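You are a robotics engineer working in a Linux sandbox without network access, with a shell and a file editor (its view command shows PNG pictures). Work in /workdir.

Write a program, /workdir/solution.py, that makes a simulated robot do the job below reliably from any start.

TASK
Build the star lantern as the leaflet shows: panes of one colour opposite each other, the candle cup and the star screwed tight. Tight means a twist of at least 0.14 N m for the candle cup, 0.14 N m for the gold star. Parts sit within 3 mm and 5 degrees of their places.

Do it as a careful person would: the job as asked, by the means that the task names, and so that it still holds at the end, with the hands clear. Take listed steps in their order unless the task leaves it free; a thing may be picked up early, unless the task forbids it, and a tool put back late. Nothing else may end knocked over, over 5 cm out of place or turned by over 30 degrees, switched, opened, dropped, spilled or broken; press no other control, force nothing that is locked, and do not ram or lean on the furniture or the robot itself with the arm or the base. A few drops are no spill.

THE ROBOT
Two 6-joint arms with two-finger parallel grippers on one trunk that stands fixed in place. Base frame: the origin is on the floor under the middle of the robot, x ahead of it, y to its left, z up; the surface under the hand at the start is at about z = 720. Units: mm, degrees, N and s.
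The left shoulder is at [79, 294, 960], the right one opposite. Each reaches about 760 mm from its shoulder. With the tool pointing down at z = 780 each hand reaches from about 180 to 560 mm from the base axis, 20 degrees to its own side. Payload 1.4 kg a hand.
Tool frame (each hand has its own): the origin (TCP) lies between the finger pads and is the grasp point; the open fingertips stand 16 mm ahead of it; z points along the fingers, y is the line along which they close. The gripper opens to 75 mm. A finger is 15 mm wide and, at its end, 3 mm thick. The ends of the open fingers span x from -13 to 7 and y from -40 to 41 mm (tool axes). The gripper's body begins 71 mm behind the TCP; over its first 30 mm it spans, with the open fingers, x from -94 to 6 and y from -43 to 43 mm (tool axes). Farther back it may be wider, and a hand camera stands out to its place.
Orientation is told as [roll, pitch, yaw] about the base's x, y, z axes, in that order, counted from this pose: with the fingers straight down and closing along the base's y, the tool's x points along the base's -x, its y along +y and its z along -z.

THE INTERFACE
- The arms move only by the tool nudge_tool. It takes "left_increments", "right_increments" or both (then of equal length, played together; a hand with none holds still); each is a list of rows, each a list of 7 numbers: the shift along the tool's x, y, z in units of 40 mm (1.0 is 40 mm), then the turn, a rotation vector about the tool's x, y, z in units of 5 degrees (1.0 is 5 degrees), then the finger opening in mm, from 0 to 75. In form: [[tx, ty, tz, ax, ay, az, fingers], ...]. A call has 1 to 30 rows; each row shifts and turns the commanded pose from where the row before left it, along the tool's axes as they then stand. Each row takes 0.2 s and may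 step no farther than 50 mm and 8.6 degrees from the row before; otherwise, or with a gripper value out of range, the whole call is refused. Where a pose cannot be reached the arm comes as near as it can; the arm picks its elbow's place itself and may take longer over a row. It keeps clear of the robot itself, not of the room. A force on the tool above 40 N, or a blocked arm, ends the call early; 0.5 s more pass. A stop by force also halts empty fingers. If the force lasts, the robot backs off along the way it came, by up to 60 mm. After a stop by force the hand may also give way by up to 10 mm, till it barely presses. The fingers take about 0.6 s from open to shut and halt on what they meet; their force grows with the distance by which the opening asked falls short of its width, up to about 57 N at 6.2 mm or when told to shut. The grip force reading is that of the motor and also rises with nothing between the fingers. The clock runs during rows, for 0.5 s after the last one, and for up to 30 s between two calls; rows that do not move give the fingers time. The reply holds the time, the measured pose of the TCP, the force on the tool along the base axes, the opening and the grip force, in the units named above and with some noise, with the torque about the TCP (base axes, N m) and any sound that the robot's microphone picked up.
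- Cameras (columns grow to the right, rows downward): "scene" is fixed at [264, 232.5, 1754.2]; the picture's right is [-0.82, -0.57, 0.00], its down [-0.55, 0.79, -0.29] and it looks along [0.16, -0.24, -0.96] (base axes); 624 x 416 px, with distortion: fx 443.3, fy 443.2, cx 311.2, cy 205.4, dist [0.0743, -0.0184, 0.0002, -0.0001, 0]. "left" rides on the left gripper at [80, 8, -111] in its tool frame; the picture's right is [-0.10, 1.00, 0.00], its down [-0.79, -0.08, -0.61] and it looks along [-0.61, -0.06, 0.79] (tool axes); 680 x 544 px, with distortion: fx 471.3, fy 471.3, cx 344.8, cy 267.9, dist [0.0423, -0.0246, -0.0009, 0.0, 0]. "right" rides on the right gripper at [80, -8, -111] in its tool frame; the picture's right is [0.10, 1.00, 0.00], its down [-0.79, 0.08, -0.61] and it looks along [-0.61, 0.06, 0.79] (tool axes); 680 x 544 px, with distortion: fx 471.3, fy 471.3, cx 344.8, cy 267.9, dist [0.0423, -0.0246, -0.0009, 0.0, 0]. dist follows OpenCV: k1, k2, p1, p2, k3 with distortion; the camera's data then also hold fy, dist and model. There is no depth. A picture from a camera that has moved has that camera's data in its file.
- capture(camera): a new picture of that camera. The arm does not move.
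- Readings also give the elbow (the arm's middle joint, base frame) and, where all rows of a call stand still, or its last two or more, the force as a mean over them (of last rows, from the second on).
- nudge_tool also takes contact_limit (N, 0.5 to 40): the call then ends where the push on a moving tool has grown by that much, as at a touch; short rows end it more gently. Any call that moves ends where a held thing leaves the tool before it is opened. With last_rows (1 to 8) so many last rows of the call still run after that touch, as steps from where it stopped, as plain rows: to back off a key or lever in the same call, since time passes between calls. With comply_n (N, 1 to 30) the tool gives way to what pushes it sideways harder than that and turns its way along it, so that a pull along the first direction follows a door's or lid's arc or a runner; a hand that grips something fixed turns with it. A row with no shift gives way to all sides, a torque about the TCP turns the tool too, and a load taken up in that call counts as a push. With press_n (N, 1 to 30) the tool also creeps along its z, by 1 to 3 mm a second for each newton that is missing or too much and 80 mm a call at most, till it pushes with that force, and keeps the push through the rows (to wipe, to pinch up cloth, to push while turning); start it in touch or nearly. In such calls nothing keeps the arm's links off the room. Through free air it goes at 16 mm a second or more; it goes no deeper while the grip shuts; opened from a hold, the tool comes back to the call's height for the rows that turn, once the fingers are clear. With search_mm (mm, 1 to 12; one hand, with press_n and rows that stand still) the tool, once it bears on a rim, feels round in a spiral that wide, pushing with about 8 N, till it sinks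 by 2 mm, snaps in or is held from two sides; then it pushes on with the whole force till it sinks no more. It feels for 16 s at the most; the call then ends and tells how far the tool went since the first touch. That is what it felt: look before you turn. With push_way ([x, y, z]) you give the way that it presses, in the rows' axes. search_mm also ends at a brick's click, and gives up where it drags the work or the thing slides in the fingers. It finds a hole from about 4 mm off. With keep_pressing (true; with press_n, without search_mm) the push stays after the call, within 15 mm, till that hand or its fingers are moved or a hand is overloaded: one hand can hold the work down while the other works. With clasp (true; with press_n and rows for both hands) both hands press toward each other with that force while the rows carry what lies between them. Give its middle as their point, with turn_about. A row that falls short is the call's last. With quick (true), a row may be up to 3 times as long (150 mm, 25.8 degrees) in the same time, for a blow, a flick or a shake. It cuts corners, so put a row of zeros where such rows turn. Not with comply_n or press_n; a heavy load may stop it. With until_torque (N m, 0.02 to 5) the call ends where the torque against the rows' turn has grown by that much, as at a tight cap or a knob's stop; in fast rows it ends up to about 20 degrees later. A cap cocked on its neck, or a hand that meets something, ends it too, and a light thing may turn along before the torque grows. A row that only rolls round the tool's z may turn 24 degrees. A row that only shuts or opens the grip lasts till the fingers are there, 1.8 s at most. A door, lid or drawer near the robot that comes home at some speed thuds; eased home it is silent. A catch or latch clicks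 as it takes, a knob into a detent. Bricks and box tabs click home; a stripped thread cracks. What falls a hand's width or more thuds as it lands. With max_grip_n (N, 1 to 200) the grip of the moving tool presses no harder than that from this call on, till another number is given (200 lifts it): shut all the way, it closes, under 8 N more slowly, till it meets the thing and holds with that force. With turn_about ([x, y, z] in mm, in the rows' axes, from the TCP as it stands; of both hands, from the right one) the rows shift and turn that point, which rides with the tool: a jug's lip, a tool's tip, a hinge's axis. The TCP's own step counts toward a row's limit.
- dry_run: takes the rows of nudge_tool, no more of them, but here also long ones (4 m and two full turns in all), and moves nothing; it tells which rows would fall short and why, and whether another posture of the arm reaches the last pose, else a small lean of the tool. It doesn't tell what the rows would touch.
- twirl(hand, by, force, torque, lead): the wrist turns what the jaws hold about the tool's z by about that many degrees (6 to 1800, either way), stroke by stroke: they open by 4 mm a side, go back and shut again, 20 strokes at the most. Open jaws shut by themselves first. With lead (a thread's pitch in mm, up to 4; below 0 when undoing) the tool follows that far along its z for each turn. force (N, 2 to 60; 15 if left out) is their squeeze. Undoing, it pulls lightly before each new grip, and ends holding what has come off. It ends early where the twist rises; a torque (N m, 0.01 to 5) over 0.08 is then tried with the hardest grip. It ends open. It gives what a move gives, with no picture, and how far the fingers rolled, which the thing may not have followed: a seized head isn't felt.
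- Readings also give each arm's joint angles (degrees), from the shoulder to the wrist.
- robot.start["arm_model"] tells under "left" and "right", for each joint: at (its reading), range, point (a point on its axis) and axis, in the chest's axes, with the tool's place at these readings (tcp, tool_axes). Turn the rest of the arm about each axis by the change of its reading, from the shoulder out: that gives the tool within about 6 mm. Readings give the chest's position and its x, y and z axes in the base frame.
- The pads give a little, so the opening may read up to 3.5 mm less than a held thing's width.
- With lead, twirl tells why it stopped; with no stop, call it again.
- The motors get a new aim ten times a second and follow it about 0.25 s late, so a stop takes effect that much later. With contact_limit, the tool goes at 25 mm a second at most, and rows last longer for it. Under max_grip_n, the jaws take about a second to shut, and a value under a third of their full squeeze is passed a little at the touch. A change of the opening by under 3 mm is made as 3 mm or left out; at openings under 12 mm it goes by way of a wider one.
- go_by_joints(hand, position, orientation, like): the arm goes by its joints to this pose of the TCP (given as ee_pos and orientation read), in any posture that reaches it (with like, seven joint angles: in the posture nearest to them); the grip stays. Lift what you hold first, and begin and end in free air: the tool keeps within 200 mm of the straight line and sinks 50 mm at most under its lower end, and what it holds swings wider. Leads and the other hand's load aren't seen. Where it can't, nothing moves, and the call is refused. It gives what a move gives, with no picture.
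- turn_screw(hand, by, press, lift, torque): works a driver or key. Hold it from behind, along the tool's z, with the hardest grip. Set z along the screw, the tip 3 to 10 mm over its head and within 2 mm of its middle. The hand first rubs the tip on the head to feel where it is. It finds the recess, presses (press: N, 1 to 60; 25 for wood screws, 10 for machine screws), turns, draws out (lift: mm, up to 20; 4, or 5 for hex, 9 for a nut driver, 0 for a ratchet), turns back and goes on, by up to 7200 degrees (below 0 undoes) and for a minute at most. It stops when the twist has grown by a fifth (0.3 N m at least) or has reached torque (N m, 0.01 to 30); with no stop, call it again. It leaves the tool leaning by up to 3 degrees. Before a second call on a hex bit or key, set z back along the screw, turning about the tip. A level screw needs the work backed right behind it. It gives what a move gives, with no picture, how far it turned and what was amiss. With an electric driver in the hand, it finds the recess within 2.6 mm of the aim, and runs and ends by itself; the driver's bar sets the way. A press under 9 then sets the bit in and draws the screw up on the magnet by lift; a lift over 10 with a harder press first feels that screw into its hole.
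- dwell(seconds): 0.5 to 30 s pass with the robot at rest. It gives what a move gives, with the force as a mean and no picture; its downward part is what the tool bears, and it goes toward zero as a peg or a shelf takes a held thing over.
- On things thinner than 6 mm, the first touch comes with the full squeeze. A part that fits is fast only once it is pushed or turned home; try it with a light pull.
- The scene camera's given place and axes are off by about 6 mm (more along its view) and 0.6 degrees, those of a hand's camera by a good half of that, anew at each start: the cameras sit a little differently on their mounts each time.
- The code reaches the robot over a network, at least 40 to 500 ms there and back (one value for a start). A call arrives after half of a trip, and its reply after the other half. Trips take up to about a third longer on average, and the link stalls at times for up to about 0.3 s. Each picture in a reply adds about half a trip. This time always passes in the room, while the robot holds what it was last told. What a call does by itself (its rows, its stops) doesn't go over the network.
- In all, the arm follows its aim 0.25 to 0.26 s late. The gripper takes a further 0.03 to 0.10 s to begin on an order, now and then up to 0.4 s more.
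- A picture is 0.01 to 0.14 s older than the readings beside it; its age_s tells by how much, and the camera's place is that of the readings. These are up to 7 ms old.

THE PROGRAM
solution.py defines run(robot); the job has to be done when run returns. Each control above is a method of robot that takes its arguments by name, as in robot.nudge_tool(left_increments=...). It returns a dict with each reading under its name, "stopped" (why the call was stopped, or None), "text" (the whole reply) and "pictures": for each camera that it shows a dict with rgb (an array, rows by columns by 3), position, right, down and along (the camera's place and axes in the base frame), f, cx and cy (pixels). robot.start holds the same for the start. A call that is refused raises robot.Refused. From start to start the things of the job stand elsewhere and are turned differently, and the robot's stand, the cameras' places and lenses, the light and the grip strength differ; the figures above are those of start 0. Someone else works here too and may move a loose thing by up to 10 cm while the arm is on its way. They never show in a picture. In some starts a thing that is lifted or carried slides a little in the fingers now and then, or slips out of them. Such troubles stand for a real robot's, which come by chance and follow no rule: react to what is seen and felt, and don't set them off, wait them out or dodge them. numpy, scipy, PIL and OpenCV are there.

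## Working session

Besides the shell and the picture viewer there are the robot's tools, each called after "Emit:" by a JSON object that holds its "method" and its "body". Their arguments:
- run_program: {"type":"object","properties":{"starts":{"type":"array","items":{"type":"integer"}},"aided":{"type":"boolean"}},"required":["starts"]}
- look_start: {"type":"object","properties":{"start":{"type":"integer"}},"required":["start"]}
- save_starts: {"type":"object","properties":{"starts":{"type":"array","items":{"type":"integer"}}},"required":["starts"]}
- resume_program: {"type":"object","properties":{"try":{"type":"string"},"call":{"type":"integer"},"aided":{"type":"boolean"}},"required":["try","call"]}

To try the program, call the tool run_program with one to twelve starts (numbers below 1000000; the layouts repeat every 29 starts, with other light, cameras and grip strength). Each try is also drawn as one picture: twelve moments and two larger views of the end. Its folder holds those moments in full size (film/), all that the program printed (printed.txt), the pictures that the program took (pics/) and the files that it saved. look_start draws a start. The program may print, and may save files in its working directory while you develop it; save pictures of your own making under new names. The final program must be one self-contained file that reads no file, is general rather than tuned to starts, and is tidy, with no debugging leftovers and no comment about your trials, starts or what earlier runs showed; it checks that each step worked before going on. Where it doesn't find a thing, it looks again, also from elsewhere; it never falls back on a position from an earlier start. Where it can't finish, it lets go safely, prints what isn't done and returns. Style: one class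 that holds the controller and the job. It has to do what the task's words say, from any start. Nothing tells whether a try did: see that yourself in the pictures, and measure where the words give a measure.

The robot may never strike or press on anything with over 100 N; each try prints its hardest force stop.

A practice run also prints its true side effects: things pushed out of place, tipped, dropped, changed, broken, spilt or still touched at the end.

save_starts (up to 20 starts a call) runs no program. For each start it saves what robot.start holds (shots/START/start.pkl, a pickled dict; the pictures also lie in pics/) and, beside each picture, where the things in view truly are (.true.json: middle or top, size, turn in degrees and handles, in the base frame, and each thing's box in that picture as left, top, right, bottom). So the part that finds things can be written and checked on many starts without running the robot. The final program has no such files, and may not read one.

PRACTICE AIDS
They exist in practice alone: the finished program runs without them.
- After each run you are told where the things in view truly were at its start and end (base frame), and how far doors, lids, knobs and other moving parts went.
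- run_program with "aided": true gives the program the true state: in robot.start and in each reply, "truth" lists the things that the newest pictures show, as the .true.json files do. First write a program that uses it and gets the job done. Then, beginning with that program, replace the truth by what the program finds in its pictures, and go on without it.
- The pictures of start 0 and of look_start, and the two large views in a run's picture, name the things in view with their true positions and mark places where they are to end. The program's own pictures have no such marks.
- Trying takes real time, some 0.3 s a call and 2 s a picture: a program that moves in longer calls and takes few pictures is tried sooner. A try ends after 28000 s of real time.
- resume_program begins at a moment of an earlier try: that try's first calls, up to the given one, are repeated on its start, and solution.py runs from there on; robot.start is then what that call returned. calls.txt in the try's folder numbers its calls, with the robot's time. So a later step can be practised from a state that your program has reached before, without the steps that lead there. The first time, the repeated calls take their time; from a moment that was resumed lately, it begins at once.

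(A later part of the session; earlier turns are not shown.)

```bash
cd /workdir; cat src/a_head.py src/a_const.py src/a_parts.py src/b0_init.py
```

```text
"""Builds the star lantern with two soft arms, guided by edge models fitted to camera pictures.

Units are mm, degrees, N and s. Poses are 4x4 matrices. Every part has its origin at the middle of its foot.
"""
import itertools
from types import SimpleNamespace as Record

import cv2
import numpy as np
from numpy.lib.stride_tricks import sliding_window_view
from scipy.sparse.csgraph import dijkstra
from scipy.spatial import ConvexHull
from scipy.spatial.transform import Rotation

cv2.setNumThreads(1)

X, Y, Z = np.eye(3)
DOWN = np.diag([-1.0, 1.0, -1.0])
SQUARE = np.array([(1, 1), (-1, 1), (-1, -1), (1, -1)], float)


def unit(vectors):
    return vectors / np.maximum(np.linalg.norm(vectors, axis=-1, keepdims=True), 1e-9)


def rotation(vector):
    return cv2.Rodrigues(np.radians(np.asarray(vector, float)))[0]


def pose(position=(0, 0, 0), axes=np.eye(3)):
    matrix = np.eye(4)
    matrix[:3, :3], matrix[:3, 3] = axes, position
    return matrix


def spun(angle, axis=Z):
    return pose(axes=rotation(angle * np.asarray(axis, float)))


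def inverse(matrix):
    return np.linalg.inv(matrix)


def placed(matrix, points):
    return np.asarray(points, float) @ matrix[:3, :3].T + matrix[:3, 3]


def difference(new, old):
    """The shift and the turn, in base axes, that take one pose to another."""
    relative = new[:3, :3] @ old[:3, :3].T
    return np.r_[new[:3, 3] - old[:3, 3], np.degrees(cv2.Rodrigues(relative)[0].ravel())]


def moved(matrix, change):
    change = np.r_[change, np.zeros(6 - len(change))]
    return pose(matrix[:3, 3] + change[:3], rotation(change[3:]) @ matrix[:3, :3])


def lifted(matrix, height):
    return pose(height * Z) @ matrix


def held_at(position, yaw, tilt, side=0):
    """A tool pose: fingers down, tipped forward by tilt and then swung round by yaw."""
    return pose(position, rotation(yaw * Z) @ rotation(-tilt * Y) @ rotation(side * X) @ DOWN)


def ramp(values, low, high):
    return np.clip((values - low) / (high - low), 0, 1)


def spread(shift, turn):
    return np.diag(np.r_[np.ones(3) * shift, np.ones(3) * turn] ** 2)


def rectangle(x0, x1, y0, y1, z):
    return np.array([(x1, y1, z), (x0, y1, z), (x0, y0, z), (x1, y0, z)], float)


def square(half, z, x=0, y=0):
    return rectangle(x - half, x + half, y - half, y + half, z)


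def circle(radius, z, count=20):
    angles = np.arange(count) * 2 * np.pi / count
    return np.c_[radius * np.cos(angles), radius * np.sin(angles), np.full(count, z)]


def loop(corners):
    return list(zip(corners, np.roll(corners, -1, axis=0)))


def cage(bottom, top):
    return loop(bottom) + loop(top) + list(zip(bottom, top))


def block(x0, x1, y0, y1, z0, z1):
    return np.r_[rectangle(x0, x1, y0, y1, z0), rectangle(x0, x1, y0, y1, z1)]


def pillar(half, z0, z1, x=0, y=0):
    return np.r_[square(half, z0, x, y), square(half, z1, x, y)]


def drum(radius, z0, z1):
    return np.r_[circle(radius, z0, 10), circle(radius, z1, 10)]


def faces(corners):
    """Fourteen planes (normal, distance), some perhaps repeated, that bound the convex hull of some corners."""
    planes = ConvexHull(corners).equations * [1, 1, 1, -1]
    return np.resize(planes[np.unique(planes.round(2) + 0.0, axis=0, return_index=True)[1]], (14, 4))


def filling(corners):
    """The corners of a convex solid and a coarse grid of points in it."""
    ticks = [np.linspace(low, high, int((high - low) / 15) + 2) for low, high in zip(corners.min(0), corners.max(0))]
    grid, planes = np.stack(np.meshgrid(*ticks), -1).reshape(-1, 3), faces(corners)
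    return np.r_[corners, grid[(grid @ planes[:, :3].T - planes[:, 3]).max(1) < 0.5]]


def shape(edges=(), solids=(), rods=(), **more):
    """Edges and round walls (radius, foot, top) show in pictures; convex solids hide and obstruct."""
    boxes = [block(*np.c_[solid.min(0), solid.max(0)].ravel()) for solid in solids]
    cloud = np.concatenate([filling(solid) for solid in solids]) if 'colour' in more else None
    return Record(edges=np.array(edges, float).reshape(-1, 2, 3), rods=rods, boxes=np.reshape(boxes, (-1, 8, 3)),
                  planes=np.reshape([faces(solid) for solid in solids], (-1, 14, 4)), solids=solids, cloud=cloud, **more)


def solids_of(bodies):
    """The planes and bounding corners of some bodies' solids in the base frame, widened by each body's blur."""
    planes, boxes = [], []
    for body in bodies:
        normals = body.shape.planes[..., :3] @ body.pose[:3, :3].T
        distances = body.shape.planes[..., 3] + normals @ body.pose[:3, 3] + getattr(body, 'blur', 0)
        planes.append(np.dstack([normals, distances]))
        boxes.append(placed(body.pose, body.shape.boxes))
    return np.concatenate(planes), np.concatenate(boxes)


# The arm: each joint's plane of turning and its offset from the joint before, and the tool on the last one.
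HINGES = [(0, 1), (2, 0), (2, 0), (2, 0), (1, 2), (0, 1)]
LINKS = np.array([(0, 0, 0), (20, 0, 0), (0, 0, 264), (245, 0, 60), (0, 0, -74), (0, 0, 0)], float)
FLANGE = pose((-44, 0, -166.35), DOWN)
LOWEST, HIGHEST = np.array([-140, -80, -65, -175, -86, -115]), np.array([140, 112, 82, -5, 86, 115])
FRICTION = np.array([0.55, 1.7, 1.2, 1.0, 0.8, 0.97])
BACKLASH = np.array([0.13, 0.02, 0.02, 0.02, 0.07, 0.04])
SAG = np.array([0, 0.4, 0, 0, 0, 0])
STIFFNESS = np.radians([80e3, 80e3, 80e3, 12e3, 12e3, 12e3])

# How far the true arm may be from its readings: stand, joint offsets, sag under load, play under load, free play.
ARM_DOUBT = np.array([11, 8, 3, 0.2, 0.2, 0.4, 0.8, 0.8, 1.0, 2.2, 2.2, 2.2, 0, 0.5, 0.5, 0.6, 0.5, 0.2,
                      0, 0, 0, 0.3, 0.4, 0.3, 0.15, 0.1, 0.1, 0.2, 0.3, 0.35])

# A finger's outline as its own camera sees it, with y counted from the finger's inner face.
FINGER_OUTLINE = np.array([(9.3, 24.1, -56.5), (8.6, 15.8, -34.5), (8.1, 7.6, -13.7), (8, 5.1, 0.7), (7.8, 3, 13.5),
                           (7.8, 0.2, 12.5), (-2.6, 0.2, 12.7), (-13.9, 0.3, 1.1), (-24.5, 0.8, -11.4),
                           (-41.9, 2.1, -30.7)])
# Its cross sections: z, far edge x, thickness.
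FINGER_SECTIONS = np.array([(14, -3, 3), (-14, -27, 8), (-35, -48, 16), (-60, -88, 26), (-70, -88, 27)], float)


def finger_shape(sign):
    cuts = [rectangle(far, 8.5, 0, sign * thickness, z) for z, far, thickness in FINGER_SECTIONS]
    return shape(solids=[np.r_[a, b] for a, b in zip(cuts, cuts[1:])])


def finger_balls():
    """Balls (x, y, z, radius) that fill a finger."""
    balls = []
    for z in (12.5, 7, 1, -6, -14, -23, -33, -45, -58):
        far, thickness = (np.interp(-z, -FINGER_SECTIONS[:, 0], FINGER_SECTIONS[:, n]) for n in (1, 2))
        radius = thickness / 2
        count = int((8.5 - far) / (thickness + 4)) + 2
        balls += [(x, radius, z, radius) for x in np.linspace(8.5 - radius, far + radius, count)]
    return np.array(balls)


FINGERS = {sign: finger_shape(sign) for sign in (-1, 1)}
FINGER_BALLS = finger_balls()
PALM = shape(solids=[block(-94, 10, -66, 66, -101, -62)])

# Solids and balls of the links, by the frame that they ride on: shoulder, elbow, wrist pitch, tool.
LINK_SHAPES = {
    0: shape(solids=[block(-45, 45, -42, 42, -40, 310)]),
    1: shape(solids=[block(-20, 275, -32, 32, 25, 95)]),
    2: shape(solids=[block(-32, 70, -34, 34, -40, 32), block(30, 102, -30, 30, -104, -40)]),
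    4: shape(solids=[block(-94, 10, -45, 45, -101, -61), drum(30, -196, -101) + (-44, 0, 0),
                     block(-20, 100, -10, 10, -132, -118), block(72, 106, -24, 24, -140, -104)]),
}
LINK_BALLS = {
    1: np.array([(x, 0, 60, 38) for x in range(0, 241, 40)], float),
    2: np.array([(0, 0, 0, 42), (40, 0, -20, 36), (55, 0, -74, 34), (80, 0, -74, 34)], float),
    4: np.array([(x, y, -83, 20) for x in (-76, -53, -31, -9) for y in (-27, 0, 27)]
                + [(-44, 0, z, 32) for z in (-115, -140, -166)] + [(x, 0, -125, 10) for x in (0, 20, 40, 60)]
                + [(88, y, -121, 22) for y in (-6, 6)], float),
}

STAND_OFF = 45
SPARE = 16


def board_shape():
    """The board with its racks, holders and corner brackets. Its origin lies under the middle of the base."""
    racks = [block(-148, -112, 176, 404, 0, 13.7), block(-175, -65, -400.3, -209.3, 0, 19.9)]
    edges = loop(rectangle(-214.8, 124.8, -419.8, 419.8, 0))
    edges += [edge for rack in racks for edge in cage(rack[:4], rack[4:])]
    edges += [edge for radius in (12.5, 18.1) for edge in loop(circle(radius, 7) + (-159.8, -139.8, 0))]
    solids = racks + [drum(18, 0, 7) + (-160, -140, 0), pillar(2.5, 0, 6, -80, -140), block(-215, 125, -420, 420, -9, 0)]
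    for signs in SQUARE:
        corners = np.array([(66, 36), (75.7, 36), (75.7, 75.7), (36, 75.7), (36, 66)]) * signs
        top = np.c_[corners, np.full(5, 7.7)]
        edges += loop(top)[:4] + loop(top * (1, 1, 0))[:4]
        solids += [block(top[2, 0], end[0], top[2, 1], end[1], 0, 8) for end in top[::4]]
    return shape(edges, solids)


def plate_edges(hole):
    holes = [edge for corner in 50 * SQUARE for z in (0.3, 17.7) for edge in loop(square(hole, z, *corner))]
    return cage(square(64.9, 0.3), square(64.9, 17.7)) + holes


def post_shape():
    """A post with tenons at both ends and grooves in its -x and +y faces."""
    edges = cage(square(9.9, 14), square(9.9, 142)) + cage(square(5, 1), square(5, 155))
    for side in (-2.05, 2.05):
        edges += [((-9.9, side, 14), (-9.9, side, 142)), ((side, 9.9, 14), (side, 9.9, 142))]
    return shape(edges, [pillar(9.9, 14, 142), pillar(5, 0.5, 155.5)], colour='post', middle=78)


def star_shape():
    angles, radii = np.arange(10) * np.pi / 5, np.tile([22, 9.5], 5)
    rim, hubs = np.c_[radii * np.sin(angles), 0 * angles, 33 + radii * np.cos(angles)], [(0, 5, 33), (0, -5, 33)]
    edges = loop(rim) + loop(circle(12.9, 1.2)) + loop(circle(12.9, 14.8))
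    edges += [(corner, hub) for corner in rim[::2] for hub in hubs]
    points = [np.r_[rim[[n - 1, n, n + 1]], hubs] for n in range(0, 10, 2)]
    return shape(edges, [drum(13, 0.5, 15.5)] + points, [(12.9, 1.2, 14.8)], colour='brass', middle=22)


def pane_shape():
    corners = block(-44, 44, -1.45, 1.45, 0, 127)
    return shape(cage(corners[:4], corners[4:]), [corners], colour='glass', middle=63.5)


SHAPES = {
    'board': board_shape(),
    'base': shape(plate_edges(5.5) + loop(circle(3, 27, 8)), [pillar(64.9, 0, 17.7), drum(3, 17, 27)], [(3, 18, 27)],
                  colour='wood', middle=9),
    'cup': shape(loop(circle(16, 0.2)) + loop(circle(16, 29.8)) + loop(circle(13, 29.8)), [drum(16, 0, 29.8)],
                 [(16, 0, 30)], colour='brass', middle=15),
    'candle': shape(loop(circle(11, 0)) + loop(circle(11, 68.5)), [drum(11, 0, 68.5), drum(7, 68, 72), drum(1, 72, 80)],
                    [(11, 0, 68.5)], colour='wax', middle=36),
    'post': post_shape(),
    'pane': pane_shape(),
    'frame': shape(plate_edges(5.8) + cage(square(35.2, 0.3), square(35.2, 17.7)),
                   [placed(spun(90 * n), block(35.2, 64.9, -64.9, 64.9, 0.3, 17.7)) for n in range(4)],
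                   colour='wood', middle=9),
    'roof': shape(cage(square(72.4, 12), square(14.9, 47)) + cage(square(14.9, 47), square(14.9, 69))[4:]
                  + loop(circle(3, 77.5, 8)),
                  [np.r_[square(72.4, 10), square(72.4, 12), square(14.9, 47)], pillar(14.9, 47, 69),
                   pillar(34, 0, 10), drum(3, 69, 77.5)], [(3, 69, 77.5)], colour='tin', middle=30),
    'star': star_shape(),
}

# Room to keep out of, in the board's frame: the table, the leaflet behind the board and what lies beside it.
SURROUNDINGS = shape(solids=[block(-900, 600, -1200, 1200, -200, -9), block(-20, 500, -800, -445, -9, 135),
                             np.r_[rectangle(138, 600, -330, 330, -9), rectangle(215, 600, -330, 330, 300)]])

POST_RACK = [(-130, 200 + 60 * n, 0) for n in range(4)]
PANE_RACK = [(-120, -227 - 52 * n, 0) for n in range(4)]


def handling(width, spots, yaws, tilts, turns, best_tilt, **more):
    """The grips on a part (tool poses in its frame), how handy each is, and the turns that leave the part alike."""
    choices = list(itertools.product(spots, yaws, tilts))
    return Record(width=width, grips=np.array([held_at(*choice) for choice in choices]), turns=np.array(turns),
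                  merits=np.array([-abs(tilt - best_tilt) / 150 - 0.05 * spots.index(spot) for spot, _, tilt in choices]),
                  **more)


def all_round(count):
    return [spun(360 * n / count) for n in range(count)]


def heights(*values):
    return [(0, 0, value) for value in values]


# The lift clears a part's rack, the entry is how far above its seat a part first meets the lantern, and the
# slack (shifts and turns in its own axes) is how far it may be off there.
HANDLING = {
    'cup': handling(32, heights(21, 25), [0], range(-40, 91, 5), all_round(24), 35, lift=30, entry=9, slack=(0.4, 0.4, 2, 1.2, 1.2, 30)),
    'candle': handling(22, heights(52, 58), [0], range(-40, 91, 10), all_round(24), 35, lift=30, entry=16,
                       slack=(0.8, 0.8, 2, 2, 2, 30)),
    'post': handling(20, heights(112, 128, 95), range(0, 360, 90), range(-90, 91, 10),
                     [np.eye(4), pose(156 * Z) @ spun(180, unit(Y - X))], 35, lift=34, entry=14, slack=(0.5, 0.5, 2, 1.2, 1.2, 1.5)),
    'pane': handling(3, [(0, 0, 112), (-15, 0, 112), (-28, 0, 112), (15, 0, 112)], [0], range(-90, 111, 10), all_round(2), 45,
                     lift=40, entry=128, slack=(0.5, 0.3, 2, 1, 0.7, 0.4)),
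    'frame': handling(30, [(0, 50, 14), (10, 50, 14), (-10, 50, 14), (0, -50, 14), (10, -50, 14), (-10, -50, 14)], [0],
                      range(-40, 71, 10), all_round(4), 30, lift=30, entry=14, slack=(0.5, 0.5, 2, 0.7, 0.7, 0.5)),
    'roof': handling(30, heights(61, 65), [0], range(-50, 91, 10), all_round(4), 35, lift=30, entry=10, slack=(0.5, 0.5, 2, 1, 1, 1)),
    'star': handling(26, heights(8), range(0, 180, 15), range(-110, 111, 10), all_round(2), 70, lift=30, entry=9,
                     slack=(0.4, 0.4, 2, 1.2, 1.2, 30)),
}


class Setback(Exception):
    """A step has gone wrong and has to be begun again."""


class LanternBuilder:
    """Drives the robot through the steps of the leaflet."""

    def __init__(self, robot):
        self.robot = robot
        self.random = np.random.default_rng(0)
        self.arms = [self.arm_of('left', 1), self.arm_of('right', -1)]
        self.things, self.greys = [], {}
        self.board = self.base = self.scene_pose = None
        self.read(robot.start)

    def arm_of(self, name, side):
        points = np.array(self.robot.start['arm_model'][name]['point']) + self.robot.start['chest position']
        return Record(name=name, side=side, foot=np.r_[points[0, :2], points[1, 2]], joints=np.zeros(6), aimed=None,
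                      home=np.array([38.0 * side, -12, 14, -28, 0, 0]), opening=75, squeeze=15, held=None, grasp=None,
                      grasp_doubt=None, soon=[],
                      errors=np.zeros(30), doubt=np.diag(ARM_DOUBT ** 2), mount=None, mount_score=-1, lens=None,
                      drag=np.array([FRICTION + SAG, FRICTION - SAG]), kick=np.array([FRICTION + SAG, FRICTION - SAG]) * 1.1)

    def add(self, kind, where=None):
        part = Record(kind=kind, shape=SHAPES[kind], pose=where, guess=where, spread=spread(1, 1),
                      firm=where is not None, fitted=False)
        self.things.append(part)
        return part
```

```bash
cd /workdir; cat src/b_kin.py src/b_arm.py src/b_plan.py
```

```text
    # ---------------------------------------------------------------- kinematics
    # Joint angles are counted alike for both arms: azimuth, three pitches, wrist yaw and wrist roll.

    @staticmethod
    def links(arm, joints):
        """The frames at shoulder, elbow, wrist pitch, wrist centre and tool, for any number of postures."""
        angles = np.radians(joints)
        frames, here = [], pose(arm.foot)
        for angle, (a, b), offset in zip(np.moveaxis(angles, -1, 0), HINGES, LINKS):
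            step = np.tile(np.eye(4), np.shape(angle) + (1, 1))
            step[..., a, a] = step[..., b, b] = np.cos(angle)
            step[..., b, a], step[..., a, b], step[..., :3, 3] = np.sin(angle), -np.sin(angle), offset
            here = here @ step
            frames.append(here)
        return np.array(frames[1:5] + [here @ FLANGE])

    def forward(self, arm, joints):
        return self.links(arm, joints)[-1]

    @staticmethod
    def backward(arm, tools):
        """The joint angles of tool poses; NaN where they are out of reach."""
        wrist = tools @ inverse(FLANGE)
        x, y, z = np.moveaxis(wrist[..., :3, 3] - arm.foot, -1, 0)
        azimuth = np.arctan2(y, x)
        cos, sin = np.cos(azimuth)[..., None], np.sin(azimuth)[..., None]
        out, side = cos * wrist[..., 0, :3] + sin * wrist[..., 1, :3], cos * wrist[..., 1, :3] - sin * wrist[..., 0, :3]
        pitch = np.arctan2(out[..., 2], wrist[..., 2, 2])
        out, up = np.hypot(x, y) - LINKS[1][0] - LINKS[4][2] * np.sin(pitch), z - LINKS[4][2] * np.cos(pitch)
        upper, fore = LINKS[2][2], np.linalg.norm(LINKS[3])
        bend = (out ** 2 + up ** 2 - upper ** 2 - fore ** 2) / (2 * upper * fore)
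        bend = np.arccos(np.where(np.abs(bend) < 1, bend, np.nan))
        shoulder = np.arctan2(out, up) - np.arctan2(fore * np.sin(bend), upper + fore * np.cos(bend))
        elbow = bend - np.arctan2(LINKS[3][0], LINKS[3][2])
        wrist_pitch = (pitch - shoulder - elbow + 1.5 * np.pi) % (2 * np.pi) - 1.5 * np.pi
        return np.degrees(np.stack([azimuth, shoulder, elbow, wrist_pitch, -np.arcsin(np.clip(side[..., 2], -1, 1)),
                                    np.arctan2(side[..., 0], side[..., 1])], -1))

    def jacobian(self, arm, joints, point):
        """How a point that rides on the tool shifts and turns per degree of each joint."""
        shoulder, elbow, pitch, centre, tool = self.links(arm, joints)
        axes = np.array([Z, shoulder[:3, 1], elbow[:3, 1], pitch[:3, 1], centre[:3, 0], centre[:3, 2]])
        origins = np.array([arm.foot, shoulder[:3, 3], elbow[:3, 3], pitch[:3, 3], centre[:3, 3], centre[:3, 3]])
        return np.c_[np.radians(np.cross(axes, point - origins)), axes].T

    # ---------------------------------------------------------------- where the arms truly are

    def loads(self, arm, joints):
        """The hand's weight on each joint, scaled to about one."""
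        frames = self.links(arm, joints)
        middle = frames[4] @ (-35, 0, -110, 1)
        levers = [np.cross(frames[n, ..., :3, axis], (middle - frames[n, ..., 3])[..., :3])[..., 2] / -scale
                  for n, axis, scale in ((0, 1, 450), (1, 1, 300), (2, 1, 120), (3, 0, 70), (3, 2, 12))]
        return np.stack([0 * levers[0]] + levers, -1)

    def skew(self, arm, joints):
        """By how much the joints truly stand off their readings, as far as the pictures have shown."""
        load = self.loads(arm, joints)
        _, offset, sag, play, free = arm.errors.reshape(5, 6)
        return offset + sag * load + play * np.tanh(5 * load) + free

    @staticmethod
    def stand(arm):
        return moved(pose(arm.foot), arm.errors[:6]) @ pose(-arm.foot)

    def true_links(self, arm, joints=None):
        joints = arm.joints if joints is None else joints
        return self.stand(arm) @ self.links(arm, joints + self.skew(arm, joints))

    def tool(self, arm, joints=None):
        return self.true_links(arm, joints)[-1]

    def reach(self, arm, tools):
        """The joint readings at which the true tool has these poses; NaN where it cannot."""
        true = self.backward(arm, inverse(self.stand(arm)) @ tools)
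        joints = true - self.skew(arm, true - self.skew(arm, true))
        return np.where(((joints > LOWEST) & (joints < HIGHEST)).all(-1, keepdims=True), joints, np.nan)

    def error_map(self, arm, point):
        """How each of the arm's errors shifts and turns a point that rides on the tool."""
        jacobian, load = self.jacobian(arm, arm.joints, point), self.loads(arm, arm.joints)
        stand = np.eye(6)
        stand[:3, 3:] = np.radians(np.cross(np.eye(3), point - arm.foot)).T
        return np.c_[stand, jacobian, jacobian * load, jacobian * np.tanh(5 * load), jacobian]

    def learn(self, arm, view):
        """Takes a hand camera's fitted pose into the estimate of its arm's errors."""
        gain = arm.doubt @ self.error_map(arm, view.guess[:3, 3]).T @ np.linalg.inv(view.spread)
        arm.errors = arm.errors + gain @ difference(view.pose, view.guess)
        kept = np.linalg.inv(np.linalg.inv(view.spread) + np.linalg.inv(9 * view.doubt))
        arm.doubt = arm.doubt - gain @ (view.spread - kept) @ gain.T
        self.carry_along(arm)

    def carry_along(self, arm):
        if arm.held:
            arm.held.pose = self.tool(arm) @ arm.grasp

    def read(self, reply):
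        """Takes over the readings of a reply. The tool's pose refines the coarser joint readings."""
        self.reply = reply
        for arm in self.arms:
            read = np.array(reply[arm.name + '_joint angles'])[[0, 1, 3, 4, 5, 6]]
            joints = (read - (0, 0, 90, 90, 90, 0)) * (-arm.side, 1, 1, 1, arm.side, arm.side)
            axes = Rotation.from_euler('xyz', reply[arm.name + '_orientation'], degrees=True).as_matrix() @ DOWN
            tool, scale = pose(reply[arm.name + '_ee_pos'], axes), np.array([3, 3, 3, 1, 1, 1.0])
            jacobian = self.jacobian(arm, joints, tool[:3, 3]) / scale[:, None]
            miss = difference(tool, self.forward(arm, joints)) / scale
            joints = joints + np.linalg.solve(jacobian.T @ jacobian + np.eye(6), jacobian.T @ miss)
            joints = np.clip(arm.joints, joints - BACKLASH, joints + BACKLASH)
            fade = np.r_[np.ones(24), np.exp(-np.abs(joints - arm.joints) / 8)]
            arm.errors = arm.errors * fade
            arm.doubt = arm.doubt * np.outer(fade, fade) + np.diag((1 - fade ** 2) * ARM_DOUBT ** 2)
            arm.joints, arm.width = joints, reply[arm.name + '_gripper_width']
            self.carry_along(arm)

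    # ---------------------------------------------------------------- moving against joint friction

    @staticmethod
    def resting(arm, joints):
        """The aim that keeps joints in the middle of their friction band."""
        return joints + (arm.drag[1] - arm.drag[0]) / 2

    def anchor(self, arm):
        """Gives the arm an absolute aim where it stands, after a call that has left its aim unknown."""
        for attempt in range(4):
            arm.aimed = np.clip(self.resting(arm, arm.joints) - (0, 2 * attempt, 0, 0, 0, 0), LOWEST, HIGHEST)
            tool = self.forward(arm, arm.aimed)
            angles = Rotation.from_matrix(tool[:3, :3] @ DOWN).as_euler('xyz', degrees=True)
            try:
                return self.read(self.robot.go_by_joints(hand=arm.name, position=tool[:3, 3].tolist(),
                                                         orientation=angles.tolist()))
            except self.robot.Refused:
                continue
        raise Setback(f'the {arm.name} arm does not take a new aim')

    def play(self, arm, aims):
        """Sends joint aims, one a row. Tells whether they all ran."""
        rows = []
        for aim in aims:
            for count in range(1, 9):
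                tools = self.forward(arm, np.linspace(arm.aimed, aim, count + 1))
                steps = np.array([difference(step, np.eye(4)) for step in inverse(tools[:-1]) @ tools[1:]])
                if (np.linalg.norm(steps.reshape(-1, 2, 3), axis=2) < (49, 8.4)).all():
                    break
            rows += [[*(step[:3] / 40).tolist(), *(step[3:] / 5).tolist(), float(arm.opening)] for step in steps]
            arm.aimed = aim
        for chunk in np.array_split(rows, -(-len(rows) // 30)):
            self.read(self.robot.nudge_tool(**{arm.name + '_increments': chunk.tolist()}, max_grip_n=arm.squeeze))
            if self.reply['stopped']:
                self.anchor(arm)
                return False
        return True

    def lean(self, arm, joints, force, point):
        """How far the aims must lie beyond the joints for a point on the tool to bear on something with a force."""
        return np.degrees(self.jacobian(arm, joints, point)[:3].T @ force) / STIFFNESS

    def follow(self, arm, path, speed=1.0, learn=True, push=None):
        """Runs along a joint path, with each joint's aim ahead of it by its friction, or keeping up a push."""
        path = np.array(path)
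        tools, turns = self.forward(arm, path), np.diff(path, axis=0)
        lengths = np.maximum(np.linalg.norm(np.diff(tools[:, :3, 3], axis=0), axis=1) / 28, np.abs(turns).max(1) / 5)
        marks = np.r_[0, np.cumsum(lengths + 1e-6)]
        share = np.linspace(0, 1, int(1.4 * marks[-1] / speed) + 3)
        share = marks[-1] * share ** 2 * (3 - 2 * share)
        postures = np.array([np.interp(share, marks, column) for column in path.T]).T
        ways, steps = np.zeros(6), np.diff(postures, axis=0)
        aims = []
        for posture, step in zip(postures[1:], steps):
            ways = np.where(np.abs(step) > 0.15 / len(steps), np.sign(step), ways)
            lean = self.lean(arm, posture, *push) if push else 0
            aims.append(self.resting(arm, posture) + ways * arm.drag.mean(0) + lean)
        done = self.play(arm, aims + [aims[-1], aims[-1] if push else self.resting(arm, path[-1])])
        if done and learn:
            short = (path[-1] - arm.joints) * ways
            for joint in np.nonzero(np.abs(steps[-3:].sum(0)) > 0.4)[0]:
                arm.drag[int(ways[joint] > 0), joint] += np.clip(0.3 * short[joint], -0.1, 0.1)
            arm.drag = np.clip(arm.drag, 0.3 * FRICTION, 2 * FRICTION)
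        return done

    def trim(self, arm, goal, point, weights, tries=10):
        """Taps single joints with short pulses until the weighted miss of a point on the tool is below one."""
        choices = np.array(list(itertools.product((0, 1), repeat=6)), float)[1:]
        jacobian = weights @ self.jacobian(arm, goal, point)
        effect = (jacobian ** 2).sum(0)
        for _ in range(tries):
            miss = jacobian @ (goal - arm.joints)
            if miss @ miss < 1:
                return True
            used = jacobian * choices[:, None]
            normal = used.transpose(0, 2, 1) @ used + np.diag(0.1 * effect + 1e-3)
            steps = np.linalg.solve(normal, (miss @ used)[..., None])[..., 0]
            scatter = choices * FRICTION * 0.1 + 0.3 * np.abs(steps)
            step = steps[(((miss - steps @ jacobian.T) ** 2).sum(1) + scatter ** 2 @ effect).argmin()]
            ways, before = np.sign(step), arm.joints
            side = (ways > 0).astype(int), np.arange(6)
            pulse = np.where(ways == 0, self.resting(arm, before), before + ways * arm.kick[side] + step)
            if not self.play(arm, [pulse, pulse, self.resting(arm, before + step)]):
                return False
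            gone = (arm.joints - before) * ways
            change = 0.5 * (np.abs(step) - gone) + 0.07 * FRICTION * (gone < 0.04)
            arm.kick[side] += np.abs(ways) * np.clip(change, -0.25 * FRICTION, 0.25 * FRICTION)
            arm.kick = np.clip(arm.kick, 0.4 * FRICTION, 2.5 * FRICTION)
        return np.linalg.norm(jacobian @ (goal - arm.joints)) < 1

    def fingers(self, arm, opening, squeeze=None):
        """Sets the opening, or shuts the fingers with a given force."""
        arm.opening, arm.squeeze = min(opening, 75), squeeze or arm.squeeze
        self.play(arm, [arm.aimed] * (3 if opening == 0 else 1))

    # ---------------------------------------------------------------- keeping clear

    def arm_bodies(self, arm, blur, joints=None, opening=None):
        frames = self.true_links(arm, joints)
        half = (arm.width if opening is None else opening) / 2
        return ([Record(shape=form, pose=frames[n], blur=blur) for n, form in LINK_SHAPES.items()]
                + [Record(shape=form, pose=frames[4] @ pose(sign * half * Y), blur=blur / 2)
                   for sign, form in FINGERS.items()])

    def other(self, arm):
        return self.arms[arm is self.arms[0]]

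    def obstacles(self, arm, ignore=(), partner=True):
        """The solids that an arm has to avoid."""
        skipped = [id(body) for body in (arm.held, *ignore)]
        bodies = [body for body in self.things if id(body) not in skipped and body.pose is not None]
        if self.board:
            bodies.append(Record(shape=SURROUNDINGS, pose=self.board.pose))
        other = self.other(arm)
        postures = [other.joints, *other.soon] if partner else []
        return bodies + [body for posture in postures for body in self.arm_bodies(other, 12, posture)]

    @staticmethod
    def room(points, radii, bodies):
        """For each row of balls, the least distance to the bodies' solids, up to 30."""
        planes, boxes = solids_of(bodies)
        grown = np.concatenate([np.full(len(body.shape.boxes), getattr(body, 'blur', 0)) for body in bodies])[:, None]
        low, high = (boxes.min(1) - grown).astype(np.float32), (boxes.max(1) + grown).astype(np.float32)
        near = (low < points.max((0, 1)) + 70).all(1) & (high > points.min((0, 1)) - 70).all(1)
        planes, low, high, rough = planes[near], low[near], high[near], points.astype(np.float32)
        apart = sum(np.maximum(np.maximum(low[:, n] - rough[..., n, None], rough[..., n, None] - high[:, n]), 0) ** 2
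                    for n in range(3))
        row, ball, solid = np.nonzero(apart < ((radii + 30) ** 2)[:, None])
        beyond = (np.einsum('nkd,nd->nk', planes[solid, :, :3], points[row, ball]) - planes[solid, :, 3]).max(1, initial=-99)
        boxed = np.sqrt(apart[row, ball, solid])
        least = np.full(len(points), 30.0)
        np.minimum.at(least, row, np.where(boxed > 0, np.maximum(beyond, boxed), beyond) - radii[ball])
        return least

    def clearance(self, arm, postures, bodies, opening=None, load=None):
        """How far the arm, with its load (points in the tool's frame), stays from the bodies in each posture."""
        finger = FINGER_BALLS + (0, (arm.width if opening is None else opening) / 2, 0, 0)
        groups = [*LINK_BALLS.items(), (4, finger), (4, finger * (1, -1, 1, 1))]
        if load is not None:
            groups.append((4, np.c_[load, np.zeros(len(load))]))
        radii, least = np.concatenate([balls[:, 3] for _, balls in groups]), []
        for chunk in np.array_split(postures, len(postures) // 40 + 1):
            frames = self.true_links(arm, chunk)
            points = np.concatenate([balls[:, :3] @ frames[n, :, :3, :3].transpose(0, 2, 1) + frames[n, :, None, :3, 3]
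                                     for n, balls in groups], 1)
            trunk = (np.hypot(points[..., 0], np.maximum(np.abs(points[..., 1]) - 330, 0)) - radii - 150
                     + np.maximum(points[..., 2] - radii - 1020, 0))
            least.append(np.minimum(self.room(points, radii, bodies), trunk.min(1)))
        return np.concatenate(least)

    def route(self, arm, goal, margin=16):
        """A joint path to a posture that keeps clear of everything, or None."""
        bodies = self.obstacles(arm)
        load = placed(arm.grasp, arm.held.shape.cloud) if arm.held else None
        ends = np.array([arm.joints, goal])
        at_ends, weights = self.clearance(arm, ends, bodies, load=load), np.array([9, 9, 7, 4, 3, 2])

        def free(postures):
            away = np.linalg.norm((postures[:, None] - ends) * weights, axis=2)
            needed = np.minimum(margin, (at_ends - 1.5 + 0.15 * away).min(1))
            fine = self.clearance(arm, postures, bodies, load=load) >= needed
            if arm.held:
                fine &= self.over_table(self.tool(arm, postures)[:, :3, 3]) | (away.min(1) < 80)
            return fine

        nodes, known = ends, {}
        for scatter in (0, 0.15, 0.5, 1, 1.5, 2):
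            if scatter:
                share = np.clip(self.random.uniform(-0.5, 1.5, (30, 1)), 0, 1)
                raised = self.random.uniform(2, 30, (30, 1)) * (0, -1, 0.25, 0.6, 0, 0)
                extra = ends[0] + share * (ends[1] - ends[0]) + raised
                extra = np.clip(extra + scatter * self.random.normal(0, (8, 6, 10, 12, 12, 12), (30, 6)), LOWEST, HIGHEST)
                nodes = np.r_[nodes, extra[free(extra)]]
            costs = np.linalg.norm((nodes[:, None] - nodes) * weights, axis=2) + 40
            for _ in range(25):
                for pair, fine in known.items():
                    costs[pair] = costs[pair[::-1]] = costs[pair] * fine
                before, chain = dijkstra(costs, indices=1, return_predecessors=True)[1], [0]
                while before[chain[-1]] >= 0:
                    chain.append(before[chain[-1]])
                if len(chain) == 1:
                    break
                for a, b in zip(chain, chain[1:]):
                    if (a, b) not in known:
                        known[a, b] = free(np.linspace(nodes[a], nodes[b], int(costs[a, b] / 18) + 1)).all()
                    if not known[a, b]:
                        break
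                else:
                    return nodes[chain]
        return None

    def over_table(self, points):
        local = placed(inverse(self.board.pose), points)
        return (local[..., 0] > -262) & (np.abs(local[..., 1]) < 470)

    def travel(self, arm, goal, path=None):
        """Takes the arm to a posture through free air. If the other arm is in the way, that one gives way."""
        other = self.other(arm)
        for _ in range(3):
            path = self.route(arm, goal) if path is None else path
            if path is None and not other.held and np.abs(other.joints - other.home).max() > 5:
                self.travel(other, other.home)
                path = self.route(arm, goal)
            path = self.route(arm, goal, margin=7) if path is None else path
            if path is None:
                raise Setback(f'no free way for the {arm.name} arm')
            done = self.follow(arm, np.concatenate([np.linspace(a, b, 8) for a, b in zip(path, path[1:])]))
            self.check_hold(arm)
            if done and (np.abs(arm.joints - goal) < 1 + 2 * FRICTION).all():
                return
            self.anchor(arm)
            path = None
        raise Setback(f'the {arm.name} arm does not get to its goal')

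    @staticmethod
    def leeway(postures):
        """How many degrees the joints have to their limits; negative out of reach."""
        return np.nan_to_num(np.minimum(postures - LOWEST, HIGHEST - postures).min(-1), nan=-1)

    def straight(self, arm, start, end, count=8):
        """The postures along a straight move of the tool; NaN where it leaves the reach."""
        change = difference(end, start)
        return self.reach(arm, np.array([moved(start, share * change) for share in np.linspace(0, 1, count)]))

    def slide(self, arm, goal, speed=0.4, learn=False):
        """Moves the tool straight to a pose, as far as it can reach."""
        path = self.straight(arm, self.tool(arm), goal, 12)
        path = [arm.joints, *path[1:][np.isfinite(path[1:]).all(1)]]
        done = len(path) > 1 and self.follow(arm, path, speed, learn)
        self.check_hold(arm)
        return done
```

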